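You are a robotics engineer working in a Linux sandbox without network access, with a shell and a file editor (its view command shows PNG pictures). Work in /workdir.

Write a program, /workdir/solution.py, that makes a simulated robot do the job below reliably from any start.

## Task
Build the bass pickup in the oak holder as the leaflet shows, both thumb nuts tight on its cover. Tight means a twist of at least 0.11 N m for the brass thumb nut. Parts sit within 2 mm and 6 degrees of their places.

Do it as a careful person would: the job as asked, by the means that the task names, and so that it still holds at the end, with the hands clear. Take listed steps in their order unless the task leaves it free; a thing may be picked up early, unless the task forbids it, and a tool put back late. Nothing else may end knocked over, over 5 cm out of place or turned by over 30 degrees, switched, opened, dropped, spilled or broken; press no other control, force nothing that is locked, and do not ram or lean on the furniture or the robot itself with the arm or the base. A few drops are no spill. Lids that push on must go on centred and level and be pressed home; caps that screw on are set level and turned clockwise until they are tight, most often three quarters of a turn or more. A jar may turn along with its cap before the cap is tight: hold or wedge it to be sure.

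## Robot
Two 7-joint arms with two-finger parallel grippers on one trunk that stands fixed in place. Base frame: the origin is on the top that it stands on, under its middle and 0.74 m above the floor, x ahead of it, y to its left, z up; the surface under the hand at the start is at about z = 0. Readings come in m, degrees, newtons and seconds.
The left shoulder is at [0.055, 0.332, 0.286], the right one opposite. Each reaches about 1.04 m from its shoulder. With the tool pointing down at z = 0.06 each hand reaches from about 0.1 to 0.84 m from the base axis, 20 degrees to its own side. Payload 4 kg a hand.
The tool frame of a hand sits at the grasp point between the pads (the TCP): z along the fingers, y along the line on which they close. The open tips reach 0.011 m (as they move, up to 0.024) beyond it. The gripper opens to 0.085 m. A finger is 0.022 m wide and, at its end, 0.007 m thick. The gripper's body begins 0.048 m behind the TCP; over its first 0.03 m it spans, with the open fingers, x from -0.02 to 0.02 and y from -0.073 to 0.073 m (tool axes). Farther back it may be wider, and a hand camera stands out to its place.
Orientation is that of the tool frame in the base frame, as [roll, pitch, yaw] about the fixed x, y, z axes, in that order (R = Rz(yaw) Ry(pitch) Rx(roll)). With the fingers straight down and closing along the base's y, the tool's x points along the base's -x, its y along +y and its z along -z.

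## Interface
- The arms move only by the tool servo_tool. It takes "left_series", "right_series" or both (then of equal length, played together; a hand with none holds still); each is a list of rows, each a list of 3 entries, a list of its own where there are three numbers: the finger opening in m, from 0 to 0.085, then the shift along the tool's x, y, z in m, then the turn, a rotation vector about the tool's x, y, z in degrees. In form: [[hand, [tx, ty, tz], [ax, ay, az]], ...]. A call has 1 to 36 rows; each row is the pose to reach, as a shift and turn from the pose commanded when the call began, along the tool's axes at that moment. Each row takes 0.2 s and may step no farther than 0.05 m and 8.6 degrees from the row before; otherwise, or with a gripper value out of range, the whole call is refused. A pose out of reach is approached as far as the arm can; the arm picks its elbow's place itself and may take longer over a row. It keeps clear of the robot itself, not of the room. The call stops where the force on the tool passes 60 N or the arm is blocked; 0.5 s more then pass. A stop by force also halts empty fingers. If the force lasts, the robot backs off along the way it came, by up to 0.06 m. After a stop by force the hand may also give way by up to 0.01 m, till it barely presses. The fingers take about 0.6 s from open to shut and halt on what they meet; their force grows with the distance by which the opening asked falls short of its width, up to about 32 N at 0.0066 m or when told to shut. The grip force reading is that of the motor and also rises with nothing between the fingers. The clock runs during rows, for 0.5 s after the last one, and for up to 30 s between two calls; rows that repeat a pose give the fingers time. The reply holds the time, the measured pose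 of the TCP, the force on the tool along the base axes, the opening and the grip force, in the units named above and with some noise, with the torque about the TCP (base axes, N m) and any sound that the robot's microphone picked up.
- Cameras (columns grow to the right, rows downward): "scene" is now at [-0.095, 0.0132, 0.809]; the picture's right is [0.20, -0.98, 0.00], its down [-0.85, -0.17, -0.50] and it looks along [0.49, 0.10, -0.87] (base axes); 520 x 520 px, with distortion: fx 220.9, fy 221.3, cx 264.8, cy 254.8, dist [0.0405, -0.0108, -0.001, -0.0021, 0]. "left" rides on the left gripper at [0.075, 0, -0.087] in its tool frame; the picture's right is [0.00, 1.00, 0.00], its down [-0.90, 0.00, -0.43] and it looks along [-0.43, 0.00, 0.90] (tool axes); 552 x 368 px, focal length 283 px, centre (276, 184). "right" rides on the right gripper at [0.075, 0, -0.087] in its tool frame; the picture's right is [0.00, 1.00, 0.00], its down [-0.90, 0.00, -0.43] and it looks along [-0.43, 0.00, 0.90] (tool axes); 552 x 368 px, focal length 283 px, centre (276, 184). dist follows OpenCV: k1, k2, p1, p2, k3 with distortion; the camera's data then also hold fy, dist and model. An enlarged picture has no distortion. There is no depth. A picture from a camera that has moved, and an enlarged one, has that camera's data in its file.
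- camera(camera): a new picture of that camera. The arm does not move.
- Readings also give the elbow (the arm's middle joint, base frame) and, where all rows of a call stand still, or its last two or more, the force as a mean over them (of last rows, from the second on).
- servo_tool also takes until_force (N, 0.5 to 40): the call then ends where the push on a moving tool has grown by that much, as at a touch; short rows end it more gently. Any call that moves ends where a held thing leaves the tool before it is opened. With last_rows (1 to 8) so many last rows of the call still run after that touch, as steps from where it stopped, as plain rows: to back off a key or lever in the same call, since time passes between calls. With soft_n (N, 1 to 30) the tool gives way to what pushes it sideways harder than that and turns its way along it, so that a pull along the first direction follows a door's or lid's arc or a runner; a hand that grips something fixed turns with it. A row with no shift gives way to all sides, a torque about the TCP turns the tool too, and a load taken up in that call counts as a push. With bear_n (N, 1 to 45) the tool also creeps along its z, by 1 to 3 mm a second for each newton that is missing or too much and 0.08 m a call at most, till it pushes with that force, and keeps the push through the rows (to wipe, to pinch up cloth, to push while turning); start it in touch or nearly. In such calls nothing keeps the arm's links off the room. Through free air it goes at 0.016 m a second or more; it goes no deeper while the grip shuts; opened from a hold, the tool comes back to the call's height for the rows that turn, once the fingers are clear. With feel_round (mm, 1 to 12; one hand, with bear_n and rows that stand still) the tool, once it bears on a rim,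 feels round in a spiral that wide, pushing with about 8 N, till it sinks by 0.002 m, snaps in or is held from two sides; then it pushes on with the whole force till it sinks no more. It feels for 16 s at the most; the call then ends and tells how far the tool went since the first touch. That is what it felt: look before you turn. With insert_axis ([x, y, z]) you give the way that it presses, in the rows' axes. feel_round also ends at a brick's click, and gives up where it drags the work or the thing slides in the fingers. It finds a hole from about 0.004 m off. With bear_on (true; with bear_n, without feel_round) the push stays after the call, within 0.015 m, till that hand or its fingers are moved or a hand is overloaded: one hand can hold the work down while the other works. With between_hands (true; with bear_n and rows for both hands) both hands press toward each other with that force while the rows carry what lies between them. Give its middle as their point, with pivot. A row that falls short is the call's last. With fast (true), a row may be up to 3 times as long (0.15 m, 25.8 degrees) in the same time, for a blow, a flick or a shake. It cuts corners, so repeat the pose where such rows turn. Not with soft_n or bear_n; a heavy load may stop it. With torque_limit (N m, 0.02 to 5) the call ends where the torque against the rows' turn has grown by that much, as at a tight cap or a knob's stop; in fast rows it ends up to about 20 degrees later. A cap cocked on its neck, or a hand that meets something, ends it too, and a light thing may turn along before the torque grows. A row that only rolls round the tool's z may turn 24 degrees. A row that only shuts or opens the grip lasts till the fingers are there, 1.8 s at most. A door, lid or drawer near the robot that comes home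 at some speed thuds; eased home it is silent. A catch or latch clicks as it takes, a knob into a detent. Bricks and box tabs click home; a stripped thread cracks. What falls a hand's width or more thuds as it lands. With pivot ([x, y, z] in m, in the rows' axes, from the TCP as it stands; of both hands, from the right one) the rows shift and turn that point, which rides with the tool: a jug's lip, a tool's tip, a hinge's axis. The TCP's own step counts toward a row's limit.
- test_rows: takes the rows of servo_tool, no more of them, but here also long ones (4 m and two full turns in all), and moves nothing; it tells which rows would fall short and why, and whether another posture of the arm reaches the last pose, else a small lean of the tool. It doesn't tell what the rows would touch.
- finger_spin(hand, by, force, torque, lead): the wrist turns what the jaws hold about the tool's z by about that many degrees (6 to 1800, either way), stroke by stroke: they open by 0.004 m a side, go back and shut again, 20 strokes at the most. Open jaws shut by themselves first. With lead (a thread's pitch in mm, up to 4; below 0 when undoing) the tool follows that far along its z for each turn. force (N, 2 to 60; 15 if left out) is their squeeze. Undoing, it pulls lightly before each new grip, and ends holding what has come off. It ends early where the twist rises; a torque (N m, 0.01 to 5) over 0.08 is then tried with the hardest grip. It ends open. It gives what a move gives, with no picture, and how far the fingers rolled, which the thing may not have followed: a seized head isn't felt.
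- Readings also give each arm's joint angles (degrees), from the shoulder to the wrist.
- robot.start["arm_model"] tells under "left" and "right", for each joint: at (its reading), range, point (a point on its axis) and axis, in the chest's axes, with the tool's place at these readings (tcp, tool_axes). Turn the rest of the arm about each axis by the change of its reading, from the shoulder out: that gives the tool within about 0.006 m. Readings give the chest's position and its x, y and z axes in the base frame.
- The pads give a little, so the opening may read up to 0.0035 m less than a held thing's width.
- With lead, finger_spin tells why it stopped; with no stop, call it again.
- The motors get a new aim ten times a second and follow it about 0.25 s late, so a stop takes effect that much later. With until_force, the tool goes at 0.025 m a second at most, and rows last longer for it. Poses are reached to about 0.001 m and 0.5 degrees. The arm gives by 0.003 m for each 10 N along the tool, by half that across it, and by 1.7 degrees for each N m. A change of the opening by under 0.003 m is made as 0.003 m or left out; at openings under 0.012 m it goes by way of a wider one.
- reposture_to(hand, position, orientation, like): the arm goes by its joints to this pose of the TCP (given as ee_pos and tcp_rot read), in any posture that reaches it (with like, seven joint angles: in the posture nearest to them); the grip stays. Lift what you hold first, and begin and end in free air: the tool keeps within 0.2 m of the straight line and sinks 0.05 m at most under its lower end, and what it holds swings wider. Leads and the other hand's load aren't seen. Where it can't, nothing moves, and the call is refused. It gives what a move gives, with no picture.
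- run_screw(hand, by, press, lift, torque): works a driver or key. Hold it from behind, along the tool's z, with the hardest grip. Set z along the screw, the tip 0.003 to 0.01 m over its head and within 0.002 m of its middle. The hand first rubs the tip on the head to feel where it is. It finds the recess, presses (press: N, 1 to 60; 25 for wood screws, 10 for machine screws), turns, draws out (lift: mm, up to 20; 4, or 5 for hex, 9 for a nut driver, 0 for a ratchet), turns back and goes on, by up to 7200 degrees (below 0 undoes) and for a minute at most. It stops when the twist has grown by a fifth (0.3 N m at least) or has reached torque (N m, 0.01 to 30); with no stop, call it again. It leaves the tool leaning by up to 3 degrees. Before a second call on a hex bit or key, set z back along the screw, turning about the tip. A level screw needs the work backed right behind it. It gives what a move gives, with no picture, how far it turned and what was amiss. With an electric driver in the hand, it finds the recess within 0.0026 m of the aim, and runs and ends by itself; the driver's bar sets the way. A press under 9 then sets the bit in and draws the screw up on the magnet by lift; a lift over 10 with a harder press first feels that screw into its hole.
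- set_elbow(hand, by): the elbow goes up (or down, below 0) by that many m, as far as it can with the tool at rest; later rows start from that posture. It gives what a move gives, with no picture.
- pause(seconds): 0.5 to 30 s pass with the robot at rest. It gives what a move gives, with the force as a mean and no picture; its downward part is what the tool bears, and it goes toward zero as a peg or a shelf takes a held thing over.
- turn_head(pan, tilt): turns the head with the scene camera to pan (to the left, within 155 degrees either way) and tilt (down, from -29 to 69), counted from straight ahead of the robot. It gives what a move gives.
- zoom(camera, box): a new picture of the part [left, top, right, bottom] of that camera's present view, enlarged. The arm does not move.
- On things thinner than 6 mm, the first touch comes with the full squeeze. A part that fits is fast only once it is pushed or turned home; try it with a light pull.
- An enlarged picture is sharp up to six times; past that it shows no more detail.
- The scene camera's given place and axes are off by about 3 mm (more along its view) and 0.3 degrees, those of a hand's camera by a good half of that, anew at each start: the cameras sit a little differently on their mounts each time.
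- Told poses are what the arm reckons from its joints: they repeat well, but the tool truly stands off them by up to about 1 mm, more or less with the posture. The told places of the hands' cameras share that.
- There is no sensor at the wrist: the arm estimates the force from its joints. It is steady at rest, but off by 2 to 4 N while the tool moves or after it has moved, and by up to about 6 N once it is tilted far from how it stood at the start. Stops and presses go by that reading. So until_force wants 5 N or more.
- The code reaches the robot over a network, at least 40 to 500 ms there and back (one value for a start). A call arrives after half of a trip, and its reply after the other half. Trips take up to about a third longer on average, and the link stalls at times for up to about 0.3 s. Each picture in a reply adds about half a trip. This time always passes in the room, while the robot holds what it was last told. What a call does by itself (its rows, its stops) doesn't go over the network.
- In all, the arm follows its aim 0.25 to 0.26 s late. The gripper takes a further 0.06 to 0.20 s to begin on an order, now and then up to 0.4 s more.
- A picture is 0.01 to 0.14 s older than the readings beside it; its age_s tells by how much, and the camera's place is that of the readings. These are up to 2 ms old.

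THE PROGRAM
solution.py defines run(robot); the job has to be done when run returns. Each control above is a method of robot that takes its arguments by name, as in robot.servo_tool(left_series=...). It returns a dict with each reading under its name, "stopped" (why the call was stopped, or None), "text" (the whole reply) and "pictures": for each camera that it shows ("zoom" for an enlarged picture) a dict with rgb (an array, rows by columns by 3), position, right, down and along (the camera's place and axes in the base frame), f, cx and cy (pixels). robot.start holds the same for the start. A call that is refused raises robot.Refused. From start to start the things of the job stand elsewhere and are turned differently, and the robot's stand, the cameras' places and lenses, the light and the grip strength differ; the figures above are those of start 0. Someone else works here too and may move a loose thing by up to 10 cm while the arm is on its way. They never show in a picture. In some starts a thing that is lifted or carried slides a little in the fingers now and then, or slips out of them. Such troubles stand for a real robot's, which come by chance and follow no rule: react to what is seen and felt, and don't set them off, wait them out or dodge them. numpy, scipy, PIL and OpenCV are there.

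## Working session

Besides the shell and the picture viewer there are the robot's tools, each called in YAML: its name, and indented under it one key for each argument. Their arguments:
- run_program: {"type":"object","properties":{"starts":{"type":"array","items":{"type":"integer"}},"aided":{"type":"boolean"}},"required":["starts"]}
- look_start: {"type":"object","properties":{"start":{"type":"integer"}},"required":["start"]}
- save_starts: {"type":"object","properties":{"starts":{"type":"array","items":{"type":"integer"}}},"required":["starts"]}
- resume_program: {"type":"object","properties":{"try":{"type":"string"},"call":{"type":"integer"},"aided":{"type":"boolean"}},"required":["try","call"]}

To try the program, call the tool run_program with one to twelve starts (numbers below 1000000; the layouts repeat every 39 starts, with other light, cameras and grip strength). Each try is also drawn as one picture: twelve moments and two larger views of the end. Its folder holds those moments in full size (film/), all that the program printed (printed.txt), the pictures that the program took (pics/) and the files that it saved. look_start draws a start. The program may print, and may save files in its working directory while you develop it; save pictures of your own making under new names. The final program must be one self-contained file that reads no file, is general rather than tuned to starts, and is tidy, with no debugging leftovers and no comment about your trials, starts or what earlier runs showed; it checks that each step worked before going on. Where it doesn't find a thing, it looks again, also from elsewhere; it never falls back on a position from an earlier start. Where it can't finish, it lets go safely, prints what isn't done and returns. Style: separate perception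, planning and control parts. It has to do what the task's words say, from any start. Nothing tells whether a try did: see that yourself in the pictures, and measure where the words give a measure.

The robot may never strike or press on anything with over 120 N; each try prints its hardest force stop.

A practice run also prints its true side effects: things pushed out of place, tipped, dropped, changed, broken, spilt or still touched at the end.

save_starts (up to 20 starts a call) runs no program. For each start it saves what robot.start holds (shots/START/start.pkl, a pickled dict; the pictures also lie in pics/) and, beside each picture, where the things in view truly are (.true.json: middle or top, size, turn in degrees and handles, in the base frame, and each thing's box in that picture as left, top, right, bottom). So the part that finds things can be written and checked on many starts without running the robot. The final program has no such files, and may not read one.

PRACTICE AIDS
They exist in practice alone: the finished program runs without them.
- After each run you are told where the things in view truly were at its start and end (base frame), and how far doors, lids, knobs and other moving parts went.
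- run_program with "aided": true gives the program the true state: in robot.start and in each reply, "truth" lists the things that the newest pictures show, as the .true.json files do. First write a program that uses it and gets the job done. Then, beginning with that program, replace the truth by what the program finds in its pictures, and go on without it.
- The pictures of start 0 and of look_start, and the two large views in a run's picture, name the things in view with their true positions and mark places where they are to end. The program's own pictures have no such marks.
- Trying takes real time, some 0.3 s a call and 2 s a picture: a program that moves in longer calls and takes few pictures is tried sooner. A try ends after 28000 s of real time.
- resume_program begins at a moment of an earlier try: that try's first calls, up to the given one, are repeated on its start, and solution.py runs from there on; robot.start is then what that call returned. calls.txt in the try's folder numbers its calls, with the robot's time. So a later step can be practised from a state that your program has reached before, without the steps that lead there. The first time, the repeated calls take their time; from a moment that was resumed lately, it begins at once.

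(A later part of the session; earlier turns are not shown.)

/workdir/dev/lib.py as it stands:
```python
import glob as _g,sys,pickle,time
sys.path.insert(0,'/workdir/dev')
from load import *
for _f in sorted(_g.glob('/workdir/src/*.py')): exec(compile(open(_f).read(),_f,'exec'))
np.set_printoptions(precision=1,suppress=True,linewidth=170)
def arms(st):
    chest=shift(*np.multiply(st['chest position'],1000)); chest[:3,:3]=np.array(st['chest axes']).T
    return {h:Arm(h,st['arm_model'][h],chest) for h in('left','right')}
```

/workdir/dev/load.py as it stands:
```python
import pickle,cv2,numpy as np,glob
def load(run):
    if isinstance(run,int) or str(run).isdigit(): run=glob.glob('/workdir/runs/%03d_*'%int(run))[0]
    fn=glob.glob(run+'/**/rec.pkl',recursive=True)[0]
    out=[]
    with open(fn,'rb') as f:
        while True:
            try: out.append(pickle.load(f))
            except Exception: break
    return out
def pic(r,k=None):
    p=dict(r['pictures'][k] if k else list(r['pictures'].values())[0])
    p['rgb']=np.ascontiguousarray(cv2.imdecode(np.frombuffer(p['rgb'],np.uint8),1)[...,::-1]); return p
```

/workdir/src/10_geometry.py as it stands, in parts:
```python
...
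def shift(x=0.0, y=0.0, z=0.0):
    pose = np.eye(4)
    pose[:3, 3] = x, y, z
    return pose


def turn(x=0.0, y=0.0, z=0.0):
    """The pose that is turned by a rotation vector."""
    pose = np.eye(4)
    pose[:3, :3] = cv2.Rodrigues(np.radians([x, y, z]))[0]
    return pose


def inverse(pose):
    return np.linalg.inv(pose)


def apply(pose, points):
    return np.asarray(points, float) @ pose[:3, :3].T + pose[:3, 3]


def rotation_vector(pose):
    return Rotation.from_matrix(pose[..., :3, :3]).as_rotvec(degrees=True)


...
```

View /workdir/pics/s1.png

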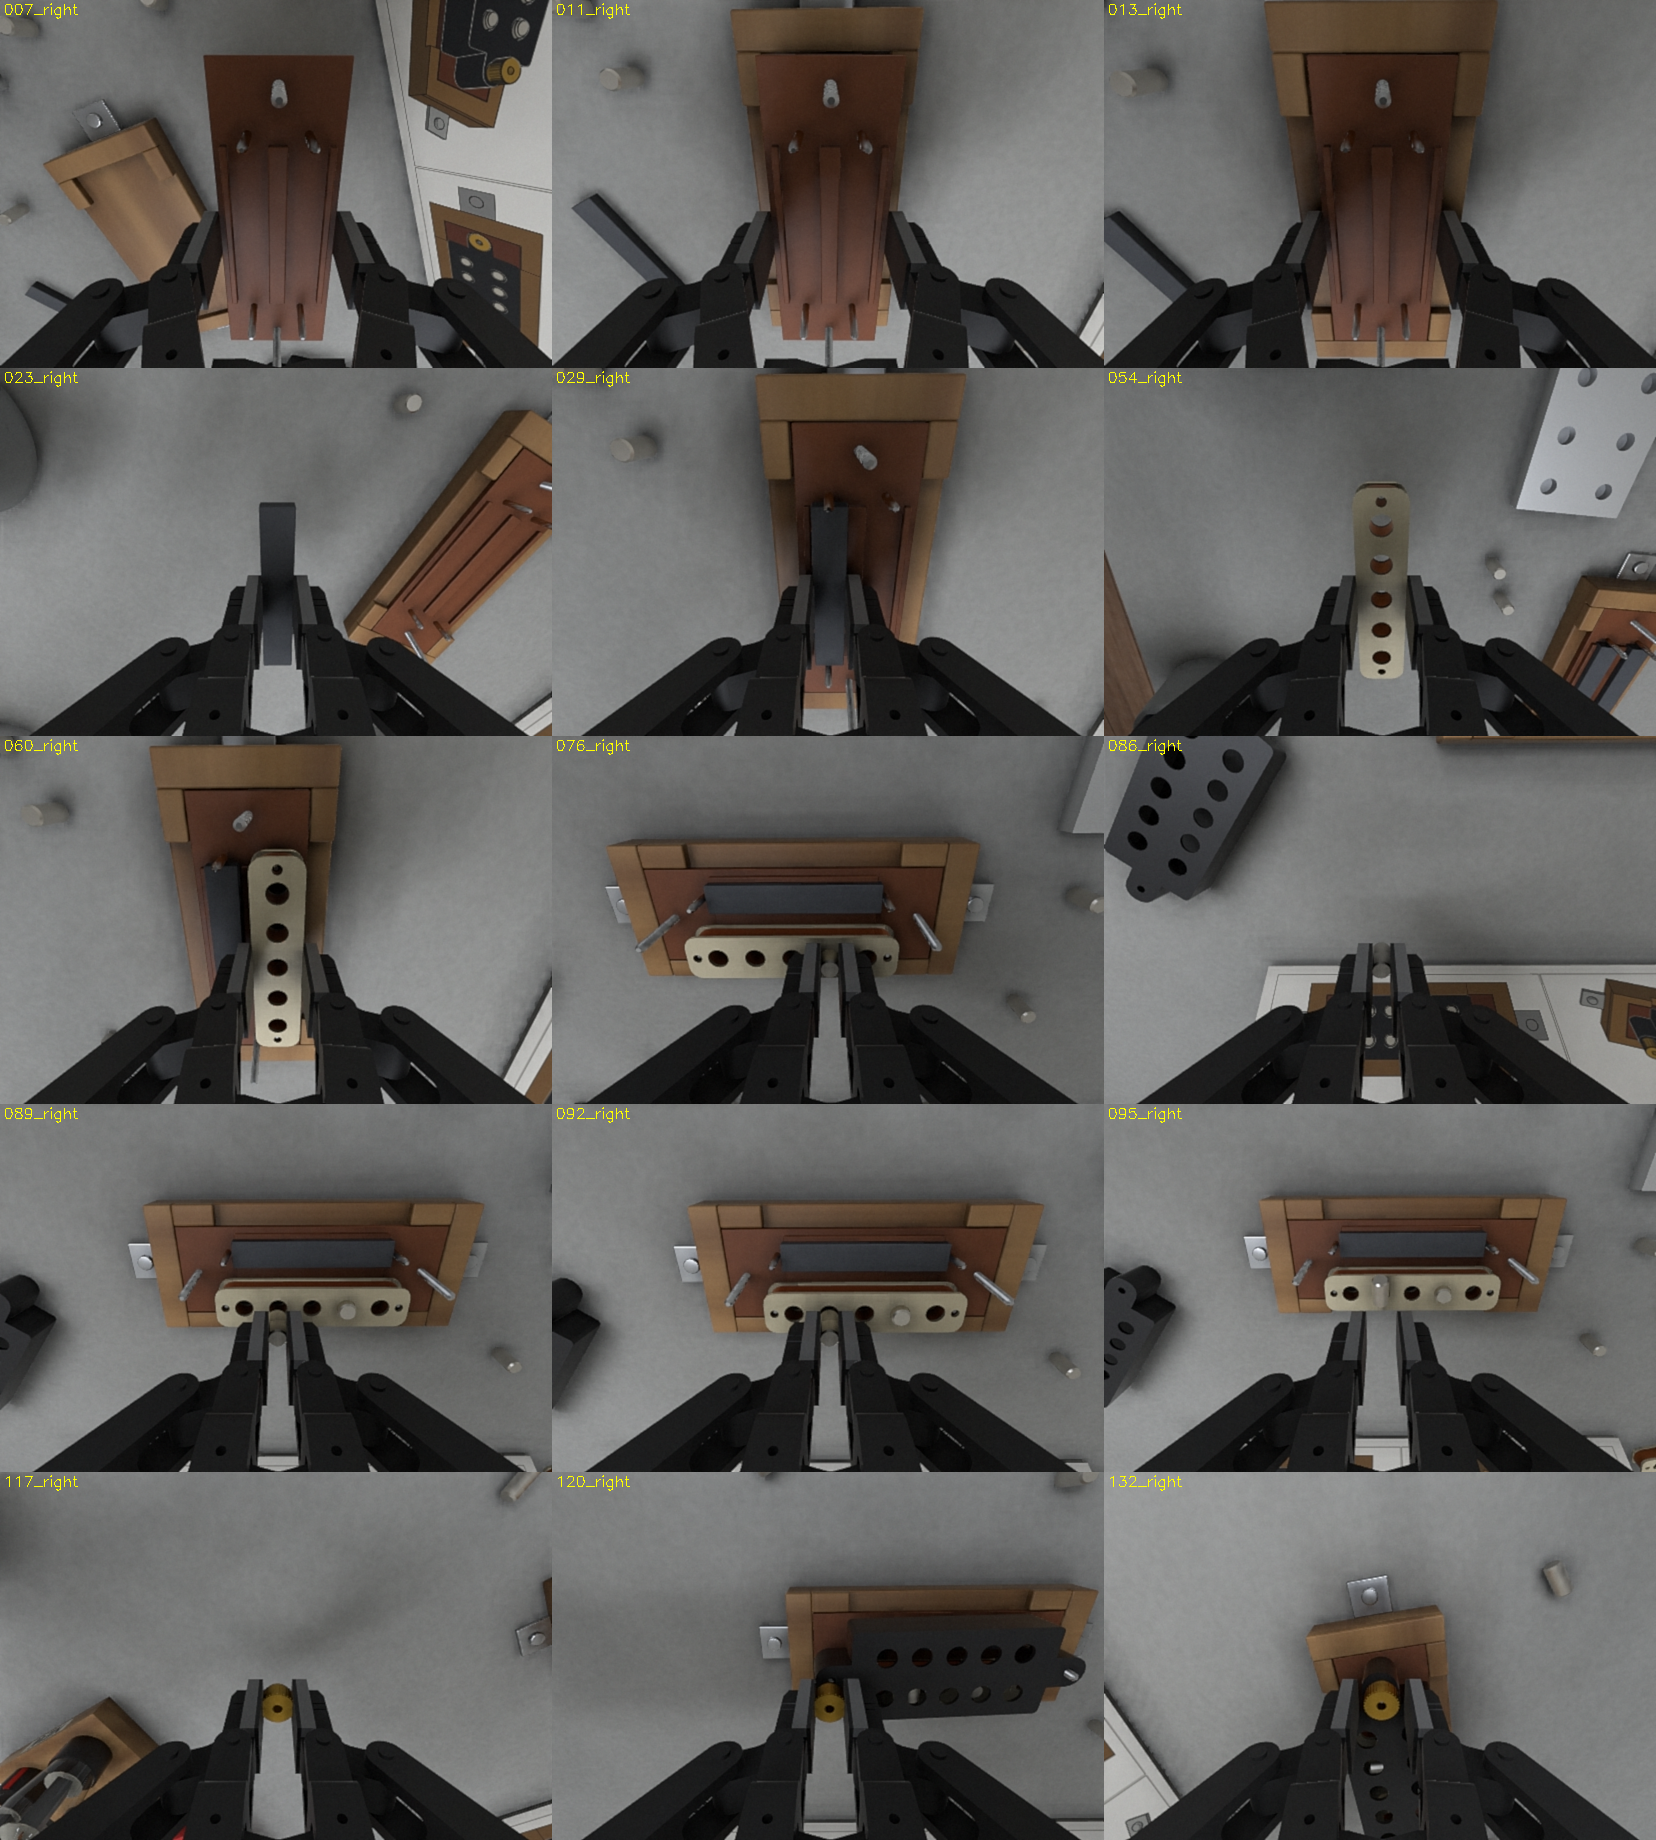

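```bash
cd /workdir && cat > /tmp/a.py <<'E'
exec(open('/workdir/dev/lib.py').read())
import json
np.set_printoptions(precision=2)
for s in (0,1,2,3,5,8,13,20,27,33):
    st=pickle.load(open(f'shots/{s}/start.pkl','rb'))
    o=[]
    for h in('left','right'):
        p=st['pictures'][h];T=shift(*np.multiply(st[h+'_ee_pos'],1000));T[:3,:3]=Rotation.from_euler('xyz',st[h+'_tcp_rot'],degrees=True).as_matrix()
        o.append((apply(inverse(T),np.multiply(p['position'],1000)),T[:3,:3].T@p['along'],round(p['f'],1),p['cx'],p['cy'],p.get('dist')))
    p=st['pictures']['scene']
    print(s,o[1],o[0][2],'|',np.array(p['position'])*1000,round(p['f']),round(p['cx']),round(p['cy']),p.get('dist'),p['rgb'].shape,st['left_finger_gap'])
print(st['pictures']['left'].keys(), st['pictures']['left']['right'])
import glob
for r in sorted(glob.glob('runs/01[12]_*')):
    L=load(r);T={}
    for n,name,kw,rep,t in L:
        if name=='note:holder':H=kw
        for th in rep.get('truth',[]) or []: T[(th['name'],tuple(np.round(th['centre'],3)))]=th
    print(r[9:],H['x'],H['y'],[(k[0][-7:],(np.array(k[1][:2])*1000).tolist(),v['yaw']) for k,v in T.items() if k[0] in('pole block','pickup leaflet')],sum(k[0]=='steel pole' for k in T))
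print(th)
E
python3 /tmp/a.py
```

```text
0 (array([ 74.8 ,  -0.27, -86.9 ]), array([-0.43, -0.  ,  0.9 ]), 283.2, 276.0, 184.0, None) 283.2 | [-95.   13.2 809. ] 221 265 255 [ 0.04 -0.01 -0.   -0.    0.  ] (520, 520, 3) 0.0852
1 (array([ 75. ,  -0.3, -86.9]), array([-0.43,  0.  ,  0.9 ]), 283.2, 276.0, 184.0, None) 283.2 | [-95.4   6.4 807.7] 209 265 255 [ 0.04 -0.01 -0.   -0.    0.  ] (520, 520, 3) 0.0852
2 (array([ 75.05,   0.62, -86.93]), array([-0.43, -0.  ,  0.9 ]), 283.2, 276.0, 184.0, None) 283.2 | [-94.6   6.7 808.4] 263 265 255 [ 0.04 -0.01 -0.   -0.    0.  ] (520, 520, 3) 0.0853
3 (array([ 74.8 ,  -0.15, -86.8 ]), array([-0.43, -0.  ,  0.9 ]), 283.2, 276.0, 184.0, None) 283.2 | [-100.3   19.   805.5] 217 265 255 [ 0.04 -0.01 -0.   -0.    0.  ] (520, 520, 3) 0.085
5 (array([ 75.1 ,  -0.02, -86.7 ]), array([-0.43, -0.  ,  0.9 ]), 283.2, 276.0, 184.0, None) 283.2 | [-100.2   14.8  804.6] 224 265 255 [ 0.04 -0.01 -0.   -0.    0.  ] (520, 520, 3) 0.0851
8 (array([ 75.  ,   0.37, -87.1 ]), array([-0.43,  0.  ,  0.9 ]), 283.2, 276.0, 184.0, None) 283.2 | [-107.7   49.3  815.2] 238 265 255 [ 0.04 -0.01 -0.   -0.    0.  ] (520, 520, 3) 0.0851
13 (array([ 75.2,   0.2, -86.7]), array([-0.43,  0.  ,  0.9 ]), 283.2, 276.0, 184.0, None) 283.2 | [-98.6  12.  805.4] 202 265 255 [ 0.04 -0.01 -0.   -0.    0.  ] (520, 520, 3) 0.0853
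20 (array([ 75.1 ,  -0.05, -86.8 ]), array([-0.43,  0.  ,  0.9 ]), 283.2, 276.0, 184.0, None) 283.2 | [-108.8   27.6  801.7] 242 265 255 [ 0.04 -0.01 -0.   -0.    0.  ] (520, 520, 3) 0.0851
27 (array([ 75.3 ,   0.35, -87.2 ]), array([-0.43, -0.  ,  0.9 ]), 283.2, 276.0, 184.0, None) 283.2 | [-116.5   49.3  808.4] 224 265 255 [ 0.04 -0.01 -0.   -0.    0.  ] (520, 520, 3) 0.0852
33 (array([ 74.95,   0.38, -86.97]), array([-0.43,  0.  ,  0.9 ]), 283.2, 276.0, 184.0, None) 283.2 | [-105.3   42.7  812.2] 216 265 255 [ 0.04 -0.01 -0.   -0.    0.  ] (520, 520, 3) 0.0851
dict_keys(['position', 'right', 'down', 'along', 'f', 'cx', 'cy', 'age_s', 'rgb']) [-0.  1.  0.]
start0 323.0 78.0 [] 10
start16 332.0 75.0 [] 10
start2 326.0 75.0 [] 10
start27 320.0 573.0 [] 10
start4 332.0 474.0 [] 7
start5 332.0 69.0 [] 10
start1 326.0 78.0 [] 10
start10 332.0 69.0 [] 10
start11 335.0 276.0 [('e block', [259.0, 492.0], -90.0)] 10
start12 329.0 276.0 [] 9
start13 329.0 81.0 [] 10
start14 320.0 72.0 [('leaflet', [618.0, 77.0], -90.0), ('e block', [259.0, 292.0], -90.0)] 10
start15 329.0 75.0 [] 10
start3 335.0 168.0 [('e block', [259.0, 392.0], -90.0), ('leaflet', [618.0, 177.0], -90.0)] 10
start6 323.0 174.0 [('e block', [259.0, 392.0], -90.0), ('leaflet', [608.0, 197.0], -92.0)] 10
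start7 329.0 273.0 [] 8
start8 329.0 468.0 [] 10
start9 332.0 78.0 [('leaflet', [618.0, 77.0], -90.0), ('e block', [259.0, 292.0], -90.0)] 9
{'name': 'brass thumb nut', 'centre': [0.409, -0.098, 0.006], 'size': [0.015, 0.015, 0.012], 'yaw': 155.0, 'tilt': 0, 'foot_top_z': [0.0, 0.012]}
```

```bash
cd /workdir && ls runs/012_start1/film runs/012_start1/pics; python3 -c "
import cv2;print(cv2.imread('runs/012_start1/film.png').shape)"
```

```text
runs/012_start1/film:
00_0s.png
01_0s.png
02_9s.png
03_9s.png
04_9s.png
05_17s.png
06_17s.png
07_17s.png
08_17s.png
09_17s.png
10_18s.png
11_18s.png

runs/012_start1/pics:
000_left.json
000_left.png
000_right.json
000_right.png
000_scene.json
000_scene.png
007_scene.json
007_scene.png
008_zoom.json
008_zoom.png
009_zoom.json
009_zoom.png
010_zoom.json
010_zoom.png
011_zoom.json
011_zoom.png
012_zoom.json
012_zoom.png
013_zoom.json
013_zoom.png
(1000, 1280, 3)
```

```bash
cd /workdir && cat > /tmp/a.py <<'E'
exec(open('/workdir/dev/lib.py').read())
np.set_printoptions(precision=4)
def tp(r,h):
    T=shift(*np.multiply(r[h+'_ee_pos'],1000));T[:3,:3]=Rotation.from_euler('xyz',r[h+'_tcp_rot'],degrees=True).as_matrix();return T
def cp(p):
    C=shift(*np.multiply(p['position'],1000));C[:3,:3]=Rotation.from_matrix(np.transpose([p['right'],p['down'],p['along']])).as_matrix();return C
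M=[]
for s in range(39):
    st=pickle.load(open(f'shots/{s}/start.pkl','rb'))
    for h in('left','right'): M.append(inverse(tp(st,h))@cp(st['pictures'][h]))
M=np.array(M);m=Rotation.from_matrix(M[:,:3,:3]).mean();print(M[:,:3,3].mean(0),M[:,:3,3].std(0),m.as_matrix(),(m.inv()*Rotation.from_matrix(M[:,:3,:3])).as_rotvec(degrees=True).std(0))
for run in (6,7):
    M=[]
    for n,name,kw,r,t in load(run):
        if 'right_ee_pos' in r: last=r
        if name in('zoom','camera') and kw['camera']=='right': M.append(inverse(tp(last,'right'))@cp(pic(r)));pp=pic(r)
    M=np.array(M);m=Rotation.from_matrix(M[:,:3,:3]).mean();print(len(M),M[:,:3,3].mean(0),M[:,:3,3].std(0),np.degrees(np.arcsin(m.as_matrix()[0,2])),(m.inv()*Rotation.from_matrix(M[:,:3,:3])).as_rotvec(degrees=True).std(0))
print({k:v for k,v in pp.items() if k!='rgb'});print(last['text'])
print(open('runs/007_start0/solution.py').read()[2100:6000])
E
python3 /tmp/a.py
```

```text
[ 74.9852  -0.0271 -87.0776] [0.3666 0.4624 0.2438] [[ 0.0001 -0.9027 -0.4303]
 [ 1.      0.      0.0001]
 [-0.     -0.4303  0.9027]] [0.0615 0.0607 0.0498]
39 [ 75.1045   0.2144 -86.8768] [0.2881 0.2489 0.2224] -25.50525221770985 [0.0557 0.065  0.0647]
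36 [ 75.006    0.1218 -86.763 ] [0.2359 0.2904 0.2584] -25.519585154791642 [0.0612 0.0349 0.0399]
{'position': array([ 0.2871, -0.0456,  0.2209]), 'right': array([-0.7852,  0.6192, -0.0038]), 'down': array([0.5577, 0.7098, 0.4303]), 'along': array([ 0.2692,  0.3357, -0.9027]), 'f': 1114.4, 'cx': 219.9, 'cy': 173.6, 'age_s': 0.045}
time: 261.6
left_ee_pos: [0.1722, 0.3031, 0.5052]
left_tcp_rot: [180.0, -0.1, -179.9]
left_force: [1.7, 0.6, 0.1]
left_ft_torque: [-0.01, 0.3, -0.2]
left_finger_gap: 0.0852
left_gripper_force: 0.1
left_joint angles: [-17.1, -24.0, -10.6, 86.0, -4.8, 117.6, -174.9]
left_elbow: [-0.1062, 0.2849, 0.6701]
right_ee_pos: [0.3332, 0.0131, 0.1344]
right_tcp_rot: [-179.8, 0.1, -128.2]
right_force: [0.8, -0.8, 0.5]
right_ft_torque: [0.01, 0.17, -0.09]
right_finger_gap: 0.0304
right_gripper_force: 0.0
right_joint angles: [79.5, 33.4, 41.8, 104.0, -27.1, 53.0, -153.9]
right_elbow: [0.1102, -0.1, 0.6349]
right joints allow a turn about the tool's z of: [50.0, -360.0]
chest position: [0.0001, 0.0, 0.2858]
chest axes: [[1.0, 0.0, 0.0], [0.0, 1.0, 0.0], [0.0, 0.0, 1.0]]
head pan, tilt: [11.5, 60.3]
tures']['zoom']
def reach(g): return np.interp(g,[0,0.015,0.025,0.04,0.055,0.07,0.085],[.0241,.0243,.0238,.0226,.0199,.0161,.0108])
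def run(robot):
    h=H(robot)
    def tr(*names):
        print('   T',[(t['name'][-6:],t['centre'],t['yaw'],t['tilt']) for t in h.r.camera(camera='right').get('truth',[]) if t['name'][-4:] in names and np.hypot(t['centre'][0]-h.pose('right')[0][0],t['centre'][1]-h.pose('right')[0][1])<0.09])
    h.go('left',[0.16,0.30,0.56])
    HC=np.array([0.33407,0.07723])
    def job(name,xy,yaw,w,tipz,to,toyaw,base,opn=0.012,stop=0):
        z=tipz+reach(w)
        print('==',name)
        h.go('right',[*xy,0.11],down(yaw),gap=w+opn)
        h.go('right',[*xy,z],hold=1)
        h.go('right',[*xy,z],gap=0.0,hold=1)
        h.go('right',[*xy,0.1]); tr(name,'pole')
        h.go('right',[*to,0.1],down(toyaw)); 
        h.go('right',[*to,z+base+0.022 if name!='over' else 0.085]); tr(name)
        h.go('right',[*to,z+base+stop-0.002],step=0.002,until_force=7); tr(name)
        print('   z rel seat',round((h.pose('right')[0][2]-z-base)*1000,1))
        if name==' nut': return
        h.go('right',h.pose('right')[0],gap=w+0.005,hold=2)
        h.go('right',[*to,0.1]); tr(name,'pole')
    job('late',[0.43476,0.10689],-110.24,0.0526,0.0007,HC,-90,0.0155)
    job('gnet',[0.20986,0.03469],-62.98,0.015,0.0012,HC+[-0.012,0],-90,0.0195,opn=0.006)
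    job('gnet',[0.535,-0.226],-57,0.015,0.003,HC+[0.012,0],-90,0.0195)
    job('coil',[0.139,0.186],-84,0.023,0.007,HC+[0.012,0],-90,0.0265)
    job('pole',[0.2239,0.1709],-30,0.0095,0.010,HC+[0.012,0.018],0,0.0265,stop=0.008)
    job('pole',[0.469,-0.044],0,0.0095,0.010,HC+[0.0135,-0.018],0,0.0265,stop=0.008)
    job('over',[0.4021,-0.15261],-39.57,0.0523,0.010,HC,-90,0.0195)
    job(' nut',[0.24315,-0.18234],-30,0.0154,0.003,HC+[0,-0.064],0,0.043)
    for i in range(4):
        r=robot.finger_spin(hand='right',by=1800,force=15,torque=0.14,lead=0.7); h.last=r
        print([l for l in r['text'].split('\n') if not l.startswith(('left','chest','head'))]); tr(' nut')
    h.cmd['right']=h.pose('right')
    h.go('right',h.pose('right')[0]+[0,0,0.06],gap=0.03); h.zoom('right',[0.334,0.03,0.04],0.1)


# ---- development recorder (not part of the final program) ----
import pickle as _pk, time as _tm, traceback as _tb
import cv2 as _cv
class _Rec:
    def __init__(s, robot):
        s._r = robot; s.start = robot.start; s.Refused = robot.Refused; s.n = 0
        s.f = open('rec.pkl', 'wb'); s.t0 = _tm.time(); s._put('start', {}, robot.start)
    def _put(s, name, kw, r):
        r = dict(r); pics = {}
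        for k, p in r.get('pictures', {}).items():
            p = dict(p); p['rgb'] = _cv.imencode('.jpg', p['rgb'][..., ::-1], [1, 97, _cv.IMWRITE_JPEG_SAMPLING_FACTOR, _cv.IMWRITE_JPEG_SAMPLING_FACTOR_444])[1].tobytes(); pics[k] = p
        r['pictures'] = pics
        _pk.dump((s.n, name, kw, r, _tm.time() - s.t0), s.f); s.f.flush()
    def note(s, name, **kw):
        _pk.dump((s.n, 'note:' + name, kw, {'pictures': {}}, _tm.time() - s.t0), s.f); s.f.flush()
    def __getattr__(s, name):
        fn = getattr(s._r, name)
        def call(**kw):
            try:
                r = fn(**kw)
            except s.Refused as e:
                s.note('refused', call=name, why=str(e)); raise
            s.n += 1; s._put(name, kw, r)
            return r
        return call
_run = run
def run(robot):
    global REC
    REC = _Rec(robot)
    try:
        _run(REC)
    except Exception:
        print(_tb.format_exc())
    print('real time', round(_tm.time() - REC.t0), 'cpu', round(_tm.process_time()))
```

View /workdir/runs/012_start1/film.png

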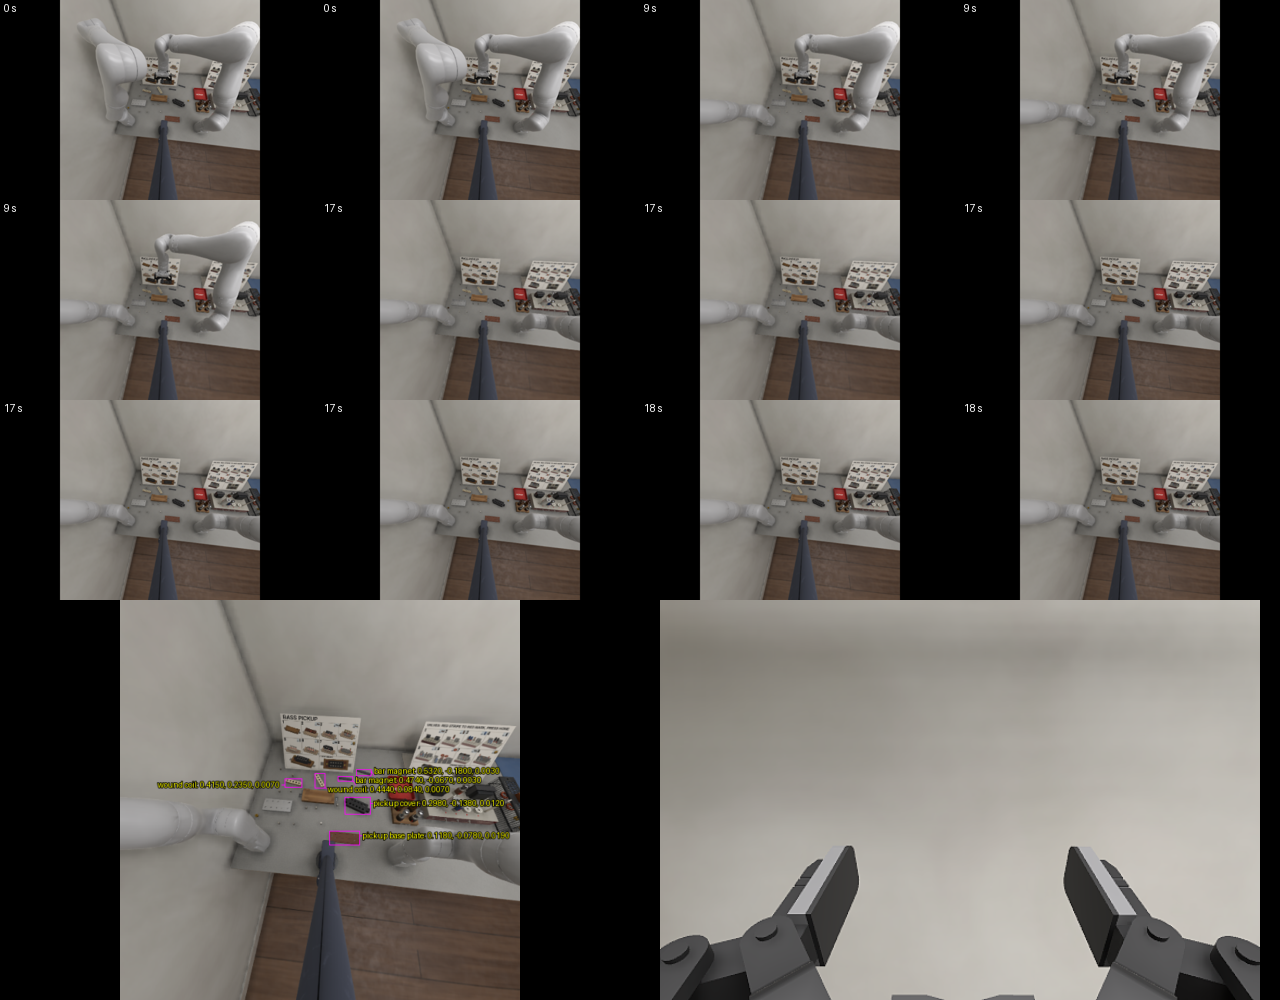

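```bash
cd /workdir && cat > /tmp/a.py <<'E'
exec(open('/workdir/dev/lib.py').read())
np.set_printoptions(precision=2)
def tp(r,h):
    T=shift(*np.multiply(r[h+'_ee_pos'],1000));T[:3,:3]=Rotation.from_euler('xyz',r[h+'_tcp_rot'],degrees=True).as_matrix();return T
def cp(p):
    C=shift(*np.multiply(p['position'],1000));C[:3,:3]=Rotation.from_matrix(np.transpose([p['right'],p['down'],p['along']])).as_matrix();return C
for n,name,kw,r,t in load(6):
    if 'right_ee_pos' in r: last=r
    if name in('zoom','camera') and kw['camera']=='right' and 60<n<90: print(n,cp(pic(r))[:3,3],(inverse(tp(last,'right'))@cp(pic(r)))[:3,3])
L=load('runs/011_start0')
for n,name,kw,r,t in L:
    if 'right_ee_pos' in r: print(n,name,kw.get('hand'),r['right_ee_pos'],r['right_tcp_rot'],r['left_ee_pos'],r['left_tcp_rot'],r['left_finger_gap'])
E
python3 /tmp/a.py
```

```text
61 [393.  122.  176.3] [ 75.03   0.4  -86.76]
62 [393.  122.  176.2] [ 75.03   0.4  -86.66]
63 [393.  122.  176.3] [ 75.03   0.4  -86.76]
65 [326.7 146.2 176.9] [ 74.65   0.4  -86.59]
66 [326.8 146.2 176.9] [ 74.56   0.43 -86.59]
67 [326.8 146.2 176.8] [ 74.56   0.43 -86.49]
69 [449.5 101.5 176.8] [ 75.24   0.47 -87.1 ]
70 [449.4 101.5 176.9] [ 75.34   0.44 -87.2 ]
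71 [449.4 101.5 177. ] [ 75.34   0.44 -87.3 ]
73 [ 359.2 -117.4  206.5] [ 75.38   0.74 -86.53]
75 [470.  -73.3 207.1] [ 74.79   0.64 -87.  ]
77 [ 412.2 -141.9  207.1] [ 75.62   0.21 -86.67]
79 [ 459.4 -201.3  207.3] [ 75.09  -0.39 -86.9 ]
81 [ 318.1 -181.7  157.2] [ 75.3   -0.17 -86.8 ]
83 [243.4 -76.  156.5] [ 75.1    0.32 -86.86]
85 [ 218.1 -182.   156.6] [ 75.05   0.02 -86.63]
87 [181.7  92.2 156.5] [ 74.51   0.07 -87.06]
89 [300.   67.4 156.7] [ 75.34   0.22 -87.13]
0 start None [0.3754, 0.0186, 0.2896] [180.0, 0.0, -179.9] [0.2071, 0.3142, 0.3342] [180.0, 0.0, -179.9] 0.0852
1 reposture_to left [0.3754, 0.0186, 0.2896] [180.0, 0.0, -179.9] [0.2672, 0.3818, 0.447] [160.8, -22.7, 107.0] 0.0852
2 reposture_to left [0.3754, 0.0186, 0.2896] [180.0, 0.0, -179.9] [0.4215, 0.3286, 1.0104] [-0.5, -72.1, -179.7] 0.0852
3 reposture_to right [0.5728, -0.1012, 0.6173] [128.4, -19.2, 99.4] [0.4213, 0.3286, 1.0104] [-0.4, -72.1, -179.7] 0.0852
4 reposture_to right [0.4207, -0.3284, 1.0102] [0.5, -72.0, 179.6] [0.4213, 0.3286, 1.0104] [-0.4, -72.1, -179.7] 0.0852
```

```bash
cd /workdir && cat > /tmp/a.py <<'E'
exec(open('/workdir/dev/lib.py').read())
import re
np.set_printoptions(precision=2)
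def tp(r,h):
    T=shift(*np.multiply(r[h+'_ee_pos'],1000));T[:3,:3]=Rotation.from_euler('xyz',r[h+'_tcp_rot'],degrees=True).as_matrix();return T
def cp(p):
    C=shift(*np.multiply(p['position'],1000));C[:3,:3]=Rotation.from_matrix(np.transpose([p['right'],p['down'],p['along']])).as_matrix();return C
MO=shift(75,0,-87)@turn(y=-25.5)@turn(z=90)
for run in (6,7):
    L=load(run);cmd=tp(L[0][3],'right');E=[];new=False;k=arms(L[0][3])['right'].kinematics
    for n,name,kw,r,t in L:
        if name=='finger_spin':break
        if name=='servo_tool' and 'right_series' in kw:
            g,t_,w=kw['right_series'][-1];cmd=cmd@shift(*np.multiply(t_,1000))@turn(*w);last=r;new=not r['stopped'] and 'reach' not in r['text']
            if not new: cmd=tp(r,'right')
        if name in('zoom','camera') and kw['camera']=='right' and new:
            new=False;T=cp(pic(r))@inverse(MO)
            E.append(np.r_[tp(last,'right')[:3,3]-cmd[:3,3],T[:3,3]-cmd[:3,3],rotation_vector(inverse(cmd)@tp(last,'right')),rotation_vector(inverse(cmd)@T)])
    E=np.array(E);print(E[:14]);print(E.std(0),(E[:,:3]-E[:,3:6]).std(0))
E
python3 /tmp/a.py
```

```text
[[ 0.3   0.   -0.5   0.58 -0.19 -0.34  0.   -0.1   0.2   0.08 -0.12  0.28]
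 [ 0.1  -0.3   0.1   0.42 -0.33  0.07 -0.    0.1   0.3   0.03  0.02  0.29]
 [ 0.2   0.2   0.3   0.41  0.16  0.36  0.1  -0.2   0.   -0.01 -0.2  -0.04]
 [-0.4   0.2  -0.1   0.23  0.47 -0.34  0.1  -0.1  -0.1   0.03 -0.05 -0.06]
 [ 0.3  -0.5  -0.3   0.57 -0.55 -0.4   0.2  -0.1  -0.1   0.21  0.   -0.09]
 [ 0.39 -0.26 -0.2   0.79 -0.41 -0.1   0.    0.1  -0.2  -0.05  0.15 -0.04]
 [-0.2  -0.3   0.2  -0.11 -0.14  0.12 -0.    0.   -0.   -0.03 -0.01  0.16]
 [ 0.51 -0.74 -0.2   0.59 -0.58 -0.39 -0.1  -0.2  -0.   -0.06 -0.23  0.13]
 [-0.21 -0.38  0.7   0.06 -0.33  0.2  -0.2  -0.3   0.1  -0.08 -0.23  0.16]
 [ 0.43 -1.02 -0.3   0.37 -0.68 -0.14  0.    0.    0.1   0.09 -0.05  0.13]
 [-0.72 -0.64  0.1  -0.6   0.   -0.32 -0.1  -0.1   0.1  -0.02 -0.14  0.14]
 [-0.18  0.12  0.1   0.22 -0.42  0.05  0.2   0.    0.1   0.16  0.04  0.14]
 [-0.23 -0.34  0.3   0.31 -0.12  0.06  0.2   0.1   0.1   0.16  0.03  0.09]
 [-0.1  -0.    0.4   0.29  0.11  0.18  0.2   0.    0.1   0.15  0.09  0.11]]
[0.32 0.38 0.32 0.31 0.36 0.26 0.15 0.12 0.15 0.12 0.11 0.15] [0.18 0.24 0.17]
[[ 0.24 -0.39  0.1   0.8  -0.29  0.18 -0.   -0.1  -0.14 -0.02 -0.06 -0.09]
 [ 0.53 -0.53  0.57  0.25 -0.28 -0.35  0.2   0.2   0.3   0.18  0.17  0.38]
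 [-0.07  0.07  2.77  0.    0.04  2.68  0.1   0.    0.    0.08 -0.09  0.01]
 [-0.37 -0.63  0.4  -0.08 -0.62 -0.02  0.1  -0.   -0.1   0.07 -0.06  0.01]
 [ 0.24 -0.59  0.8   0.69 -0.5   0.41  0.    0.1  -0.08  0.01  0.07 -0.03]
 [-0.17 -0.23  0.    0.04 -0.55 -0.08 -0.   -0.    0.1   0.03 -0.01  0.11]
 [-0.47 -0.73  0.6  -0.12 -0.85  0.02  0.    0.1  -0.   -0.03 -0.01  0.08]
 [-0.5  -1.3   0.4   0.07 -1.03  0.26 -0.   -0.    0.1   0.   -0.04  0.1 ]
 [-0.07 -0.43  0.5   0.05 -0.41  0.37  0.   -0.   -0.1   0.   -0.05 -0.09]
 [ 0.13  0.07  0.5   0.46  0.06  0.11  0.    0.1  -0.1  -0.02 -0.01  0.02]
 [ 0.   -0.2   0.2   0.12  0.39  0.14  0.2   0.    0.3   0.19 -0.03  0.33]
 [ 0.03 -0.93 -0.4   0.08 -0.85 -0.41 -0.1  -0.1   0.1  -0.09 -0.15  0.23]
 [ 0.43 -0.63  0.7   0.65 -0.51  0.27  0.    0.   -0.   -0.02 -0.06  0.1 ]
 [ 0.8  -0.9   0.7   0.76 -0.74  0.62  0.3   0.2   0.2   0.3   0.22  0.27]]
[0.43 0.36 0.65 0.39 0.35 0.66 0.1  0.09 0.22 0.1  0.1  0.22] [0.21 0.26 0.24]
```

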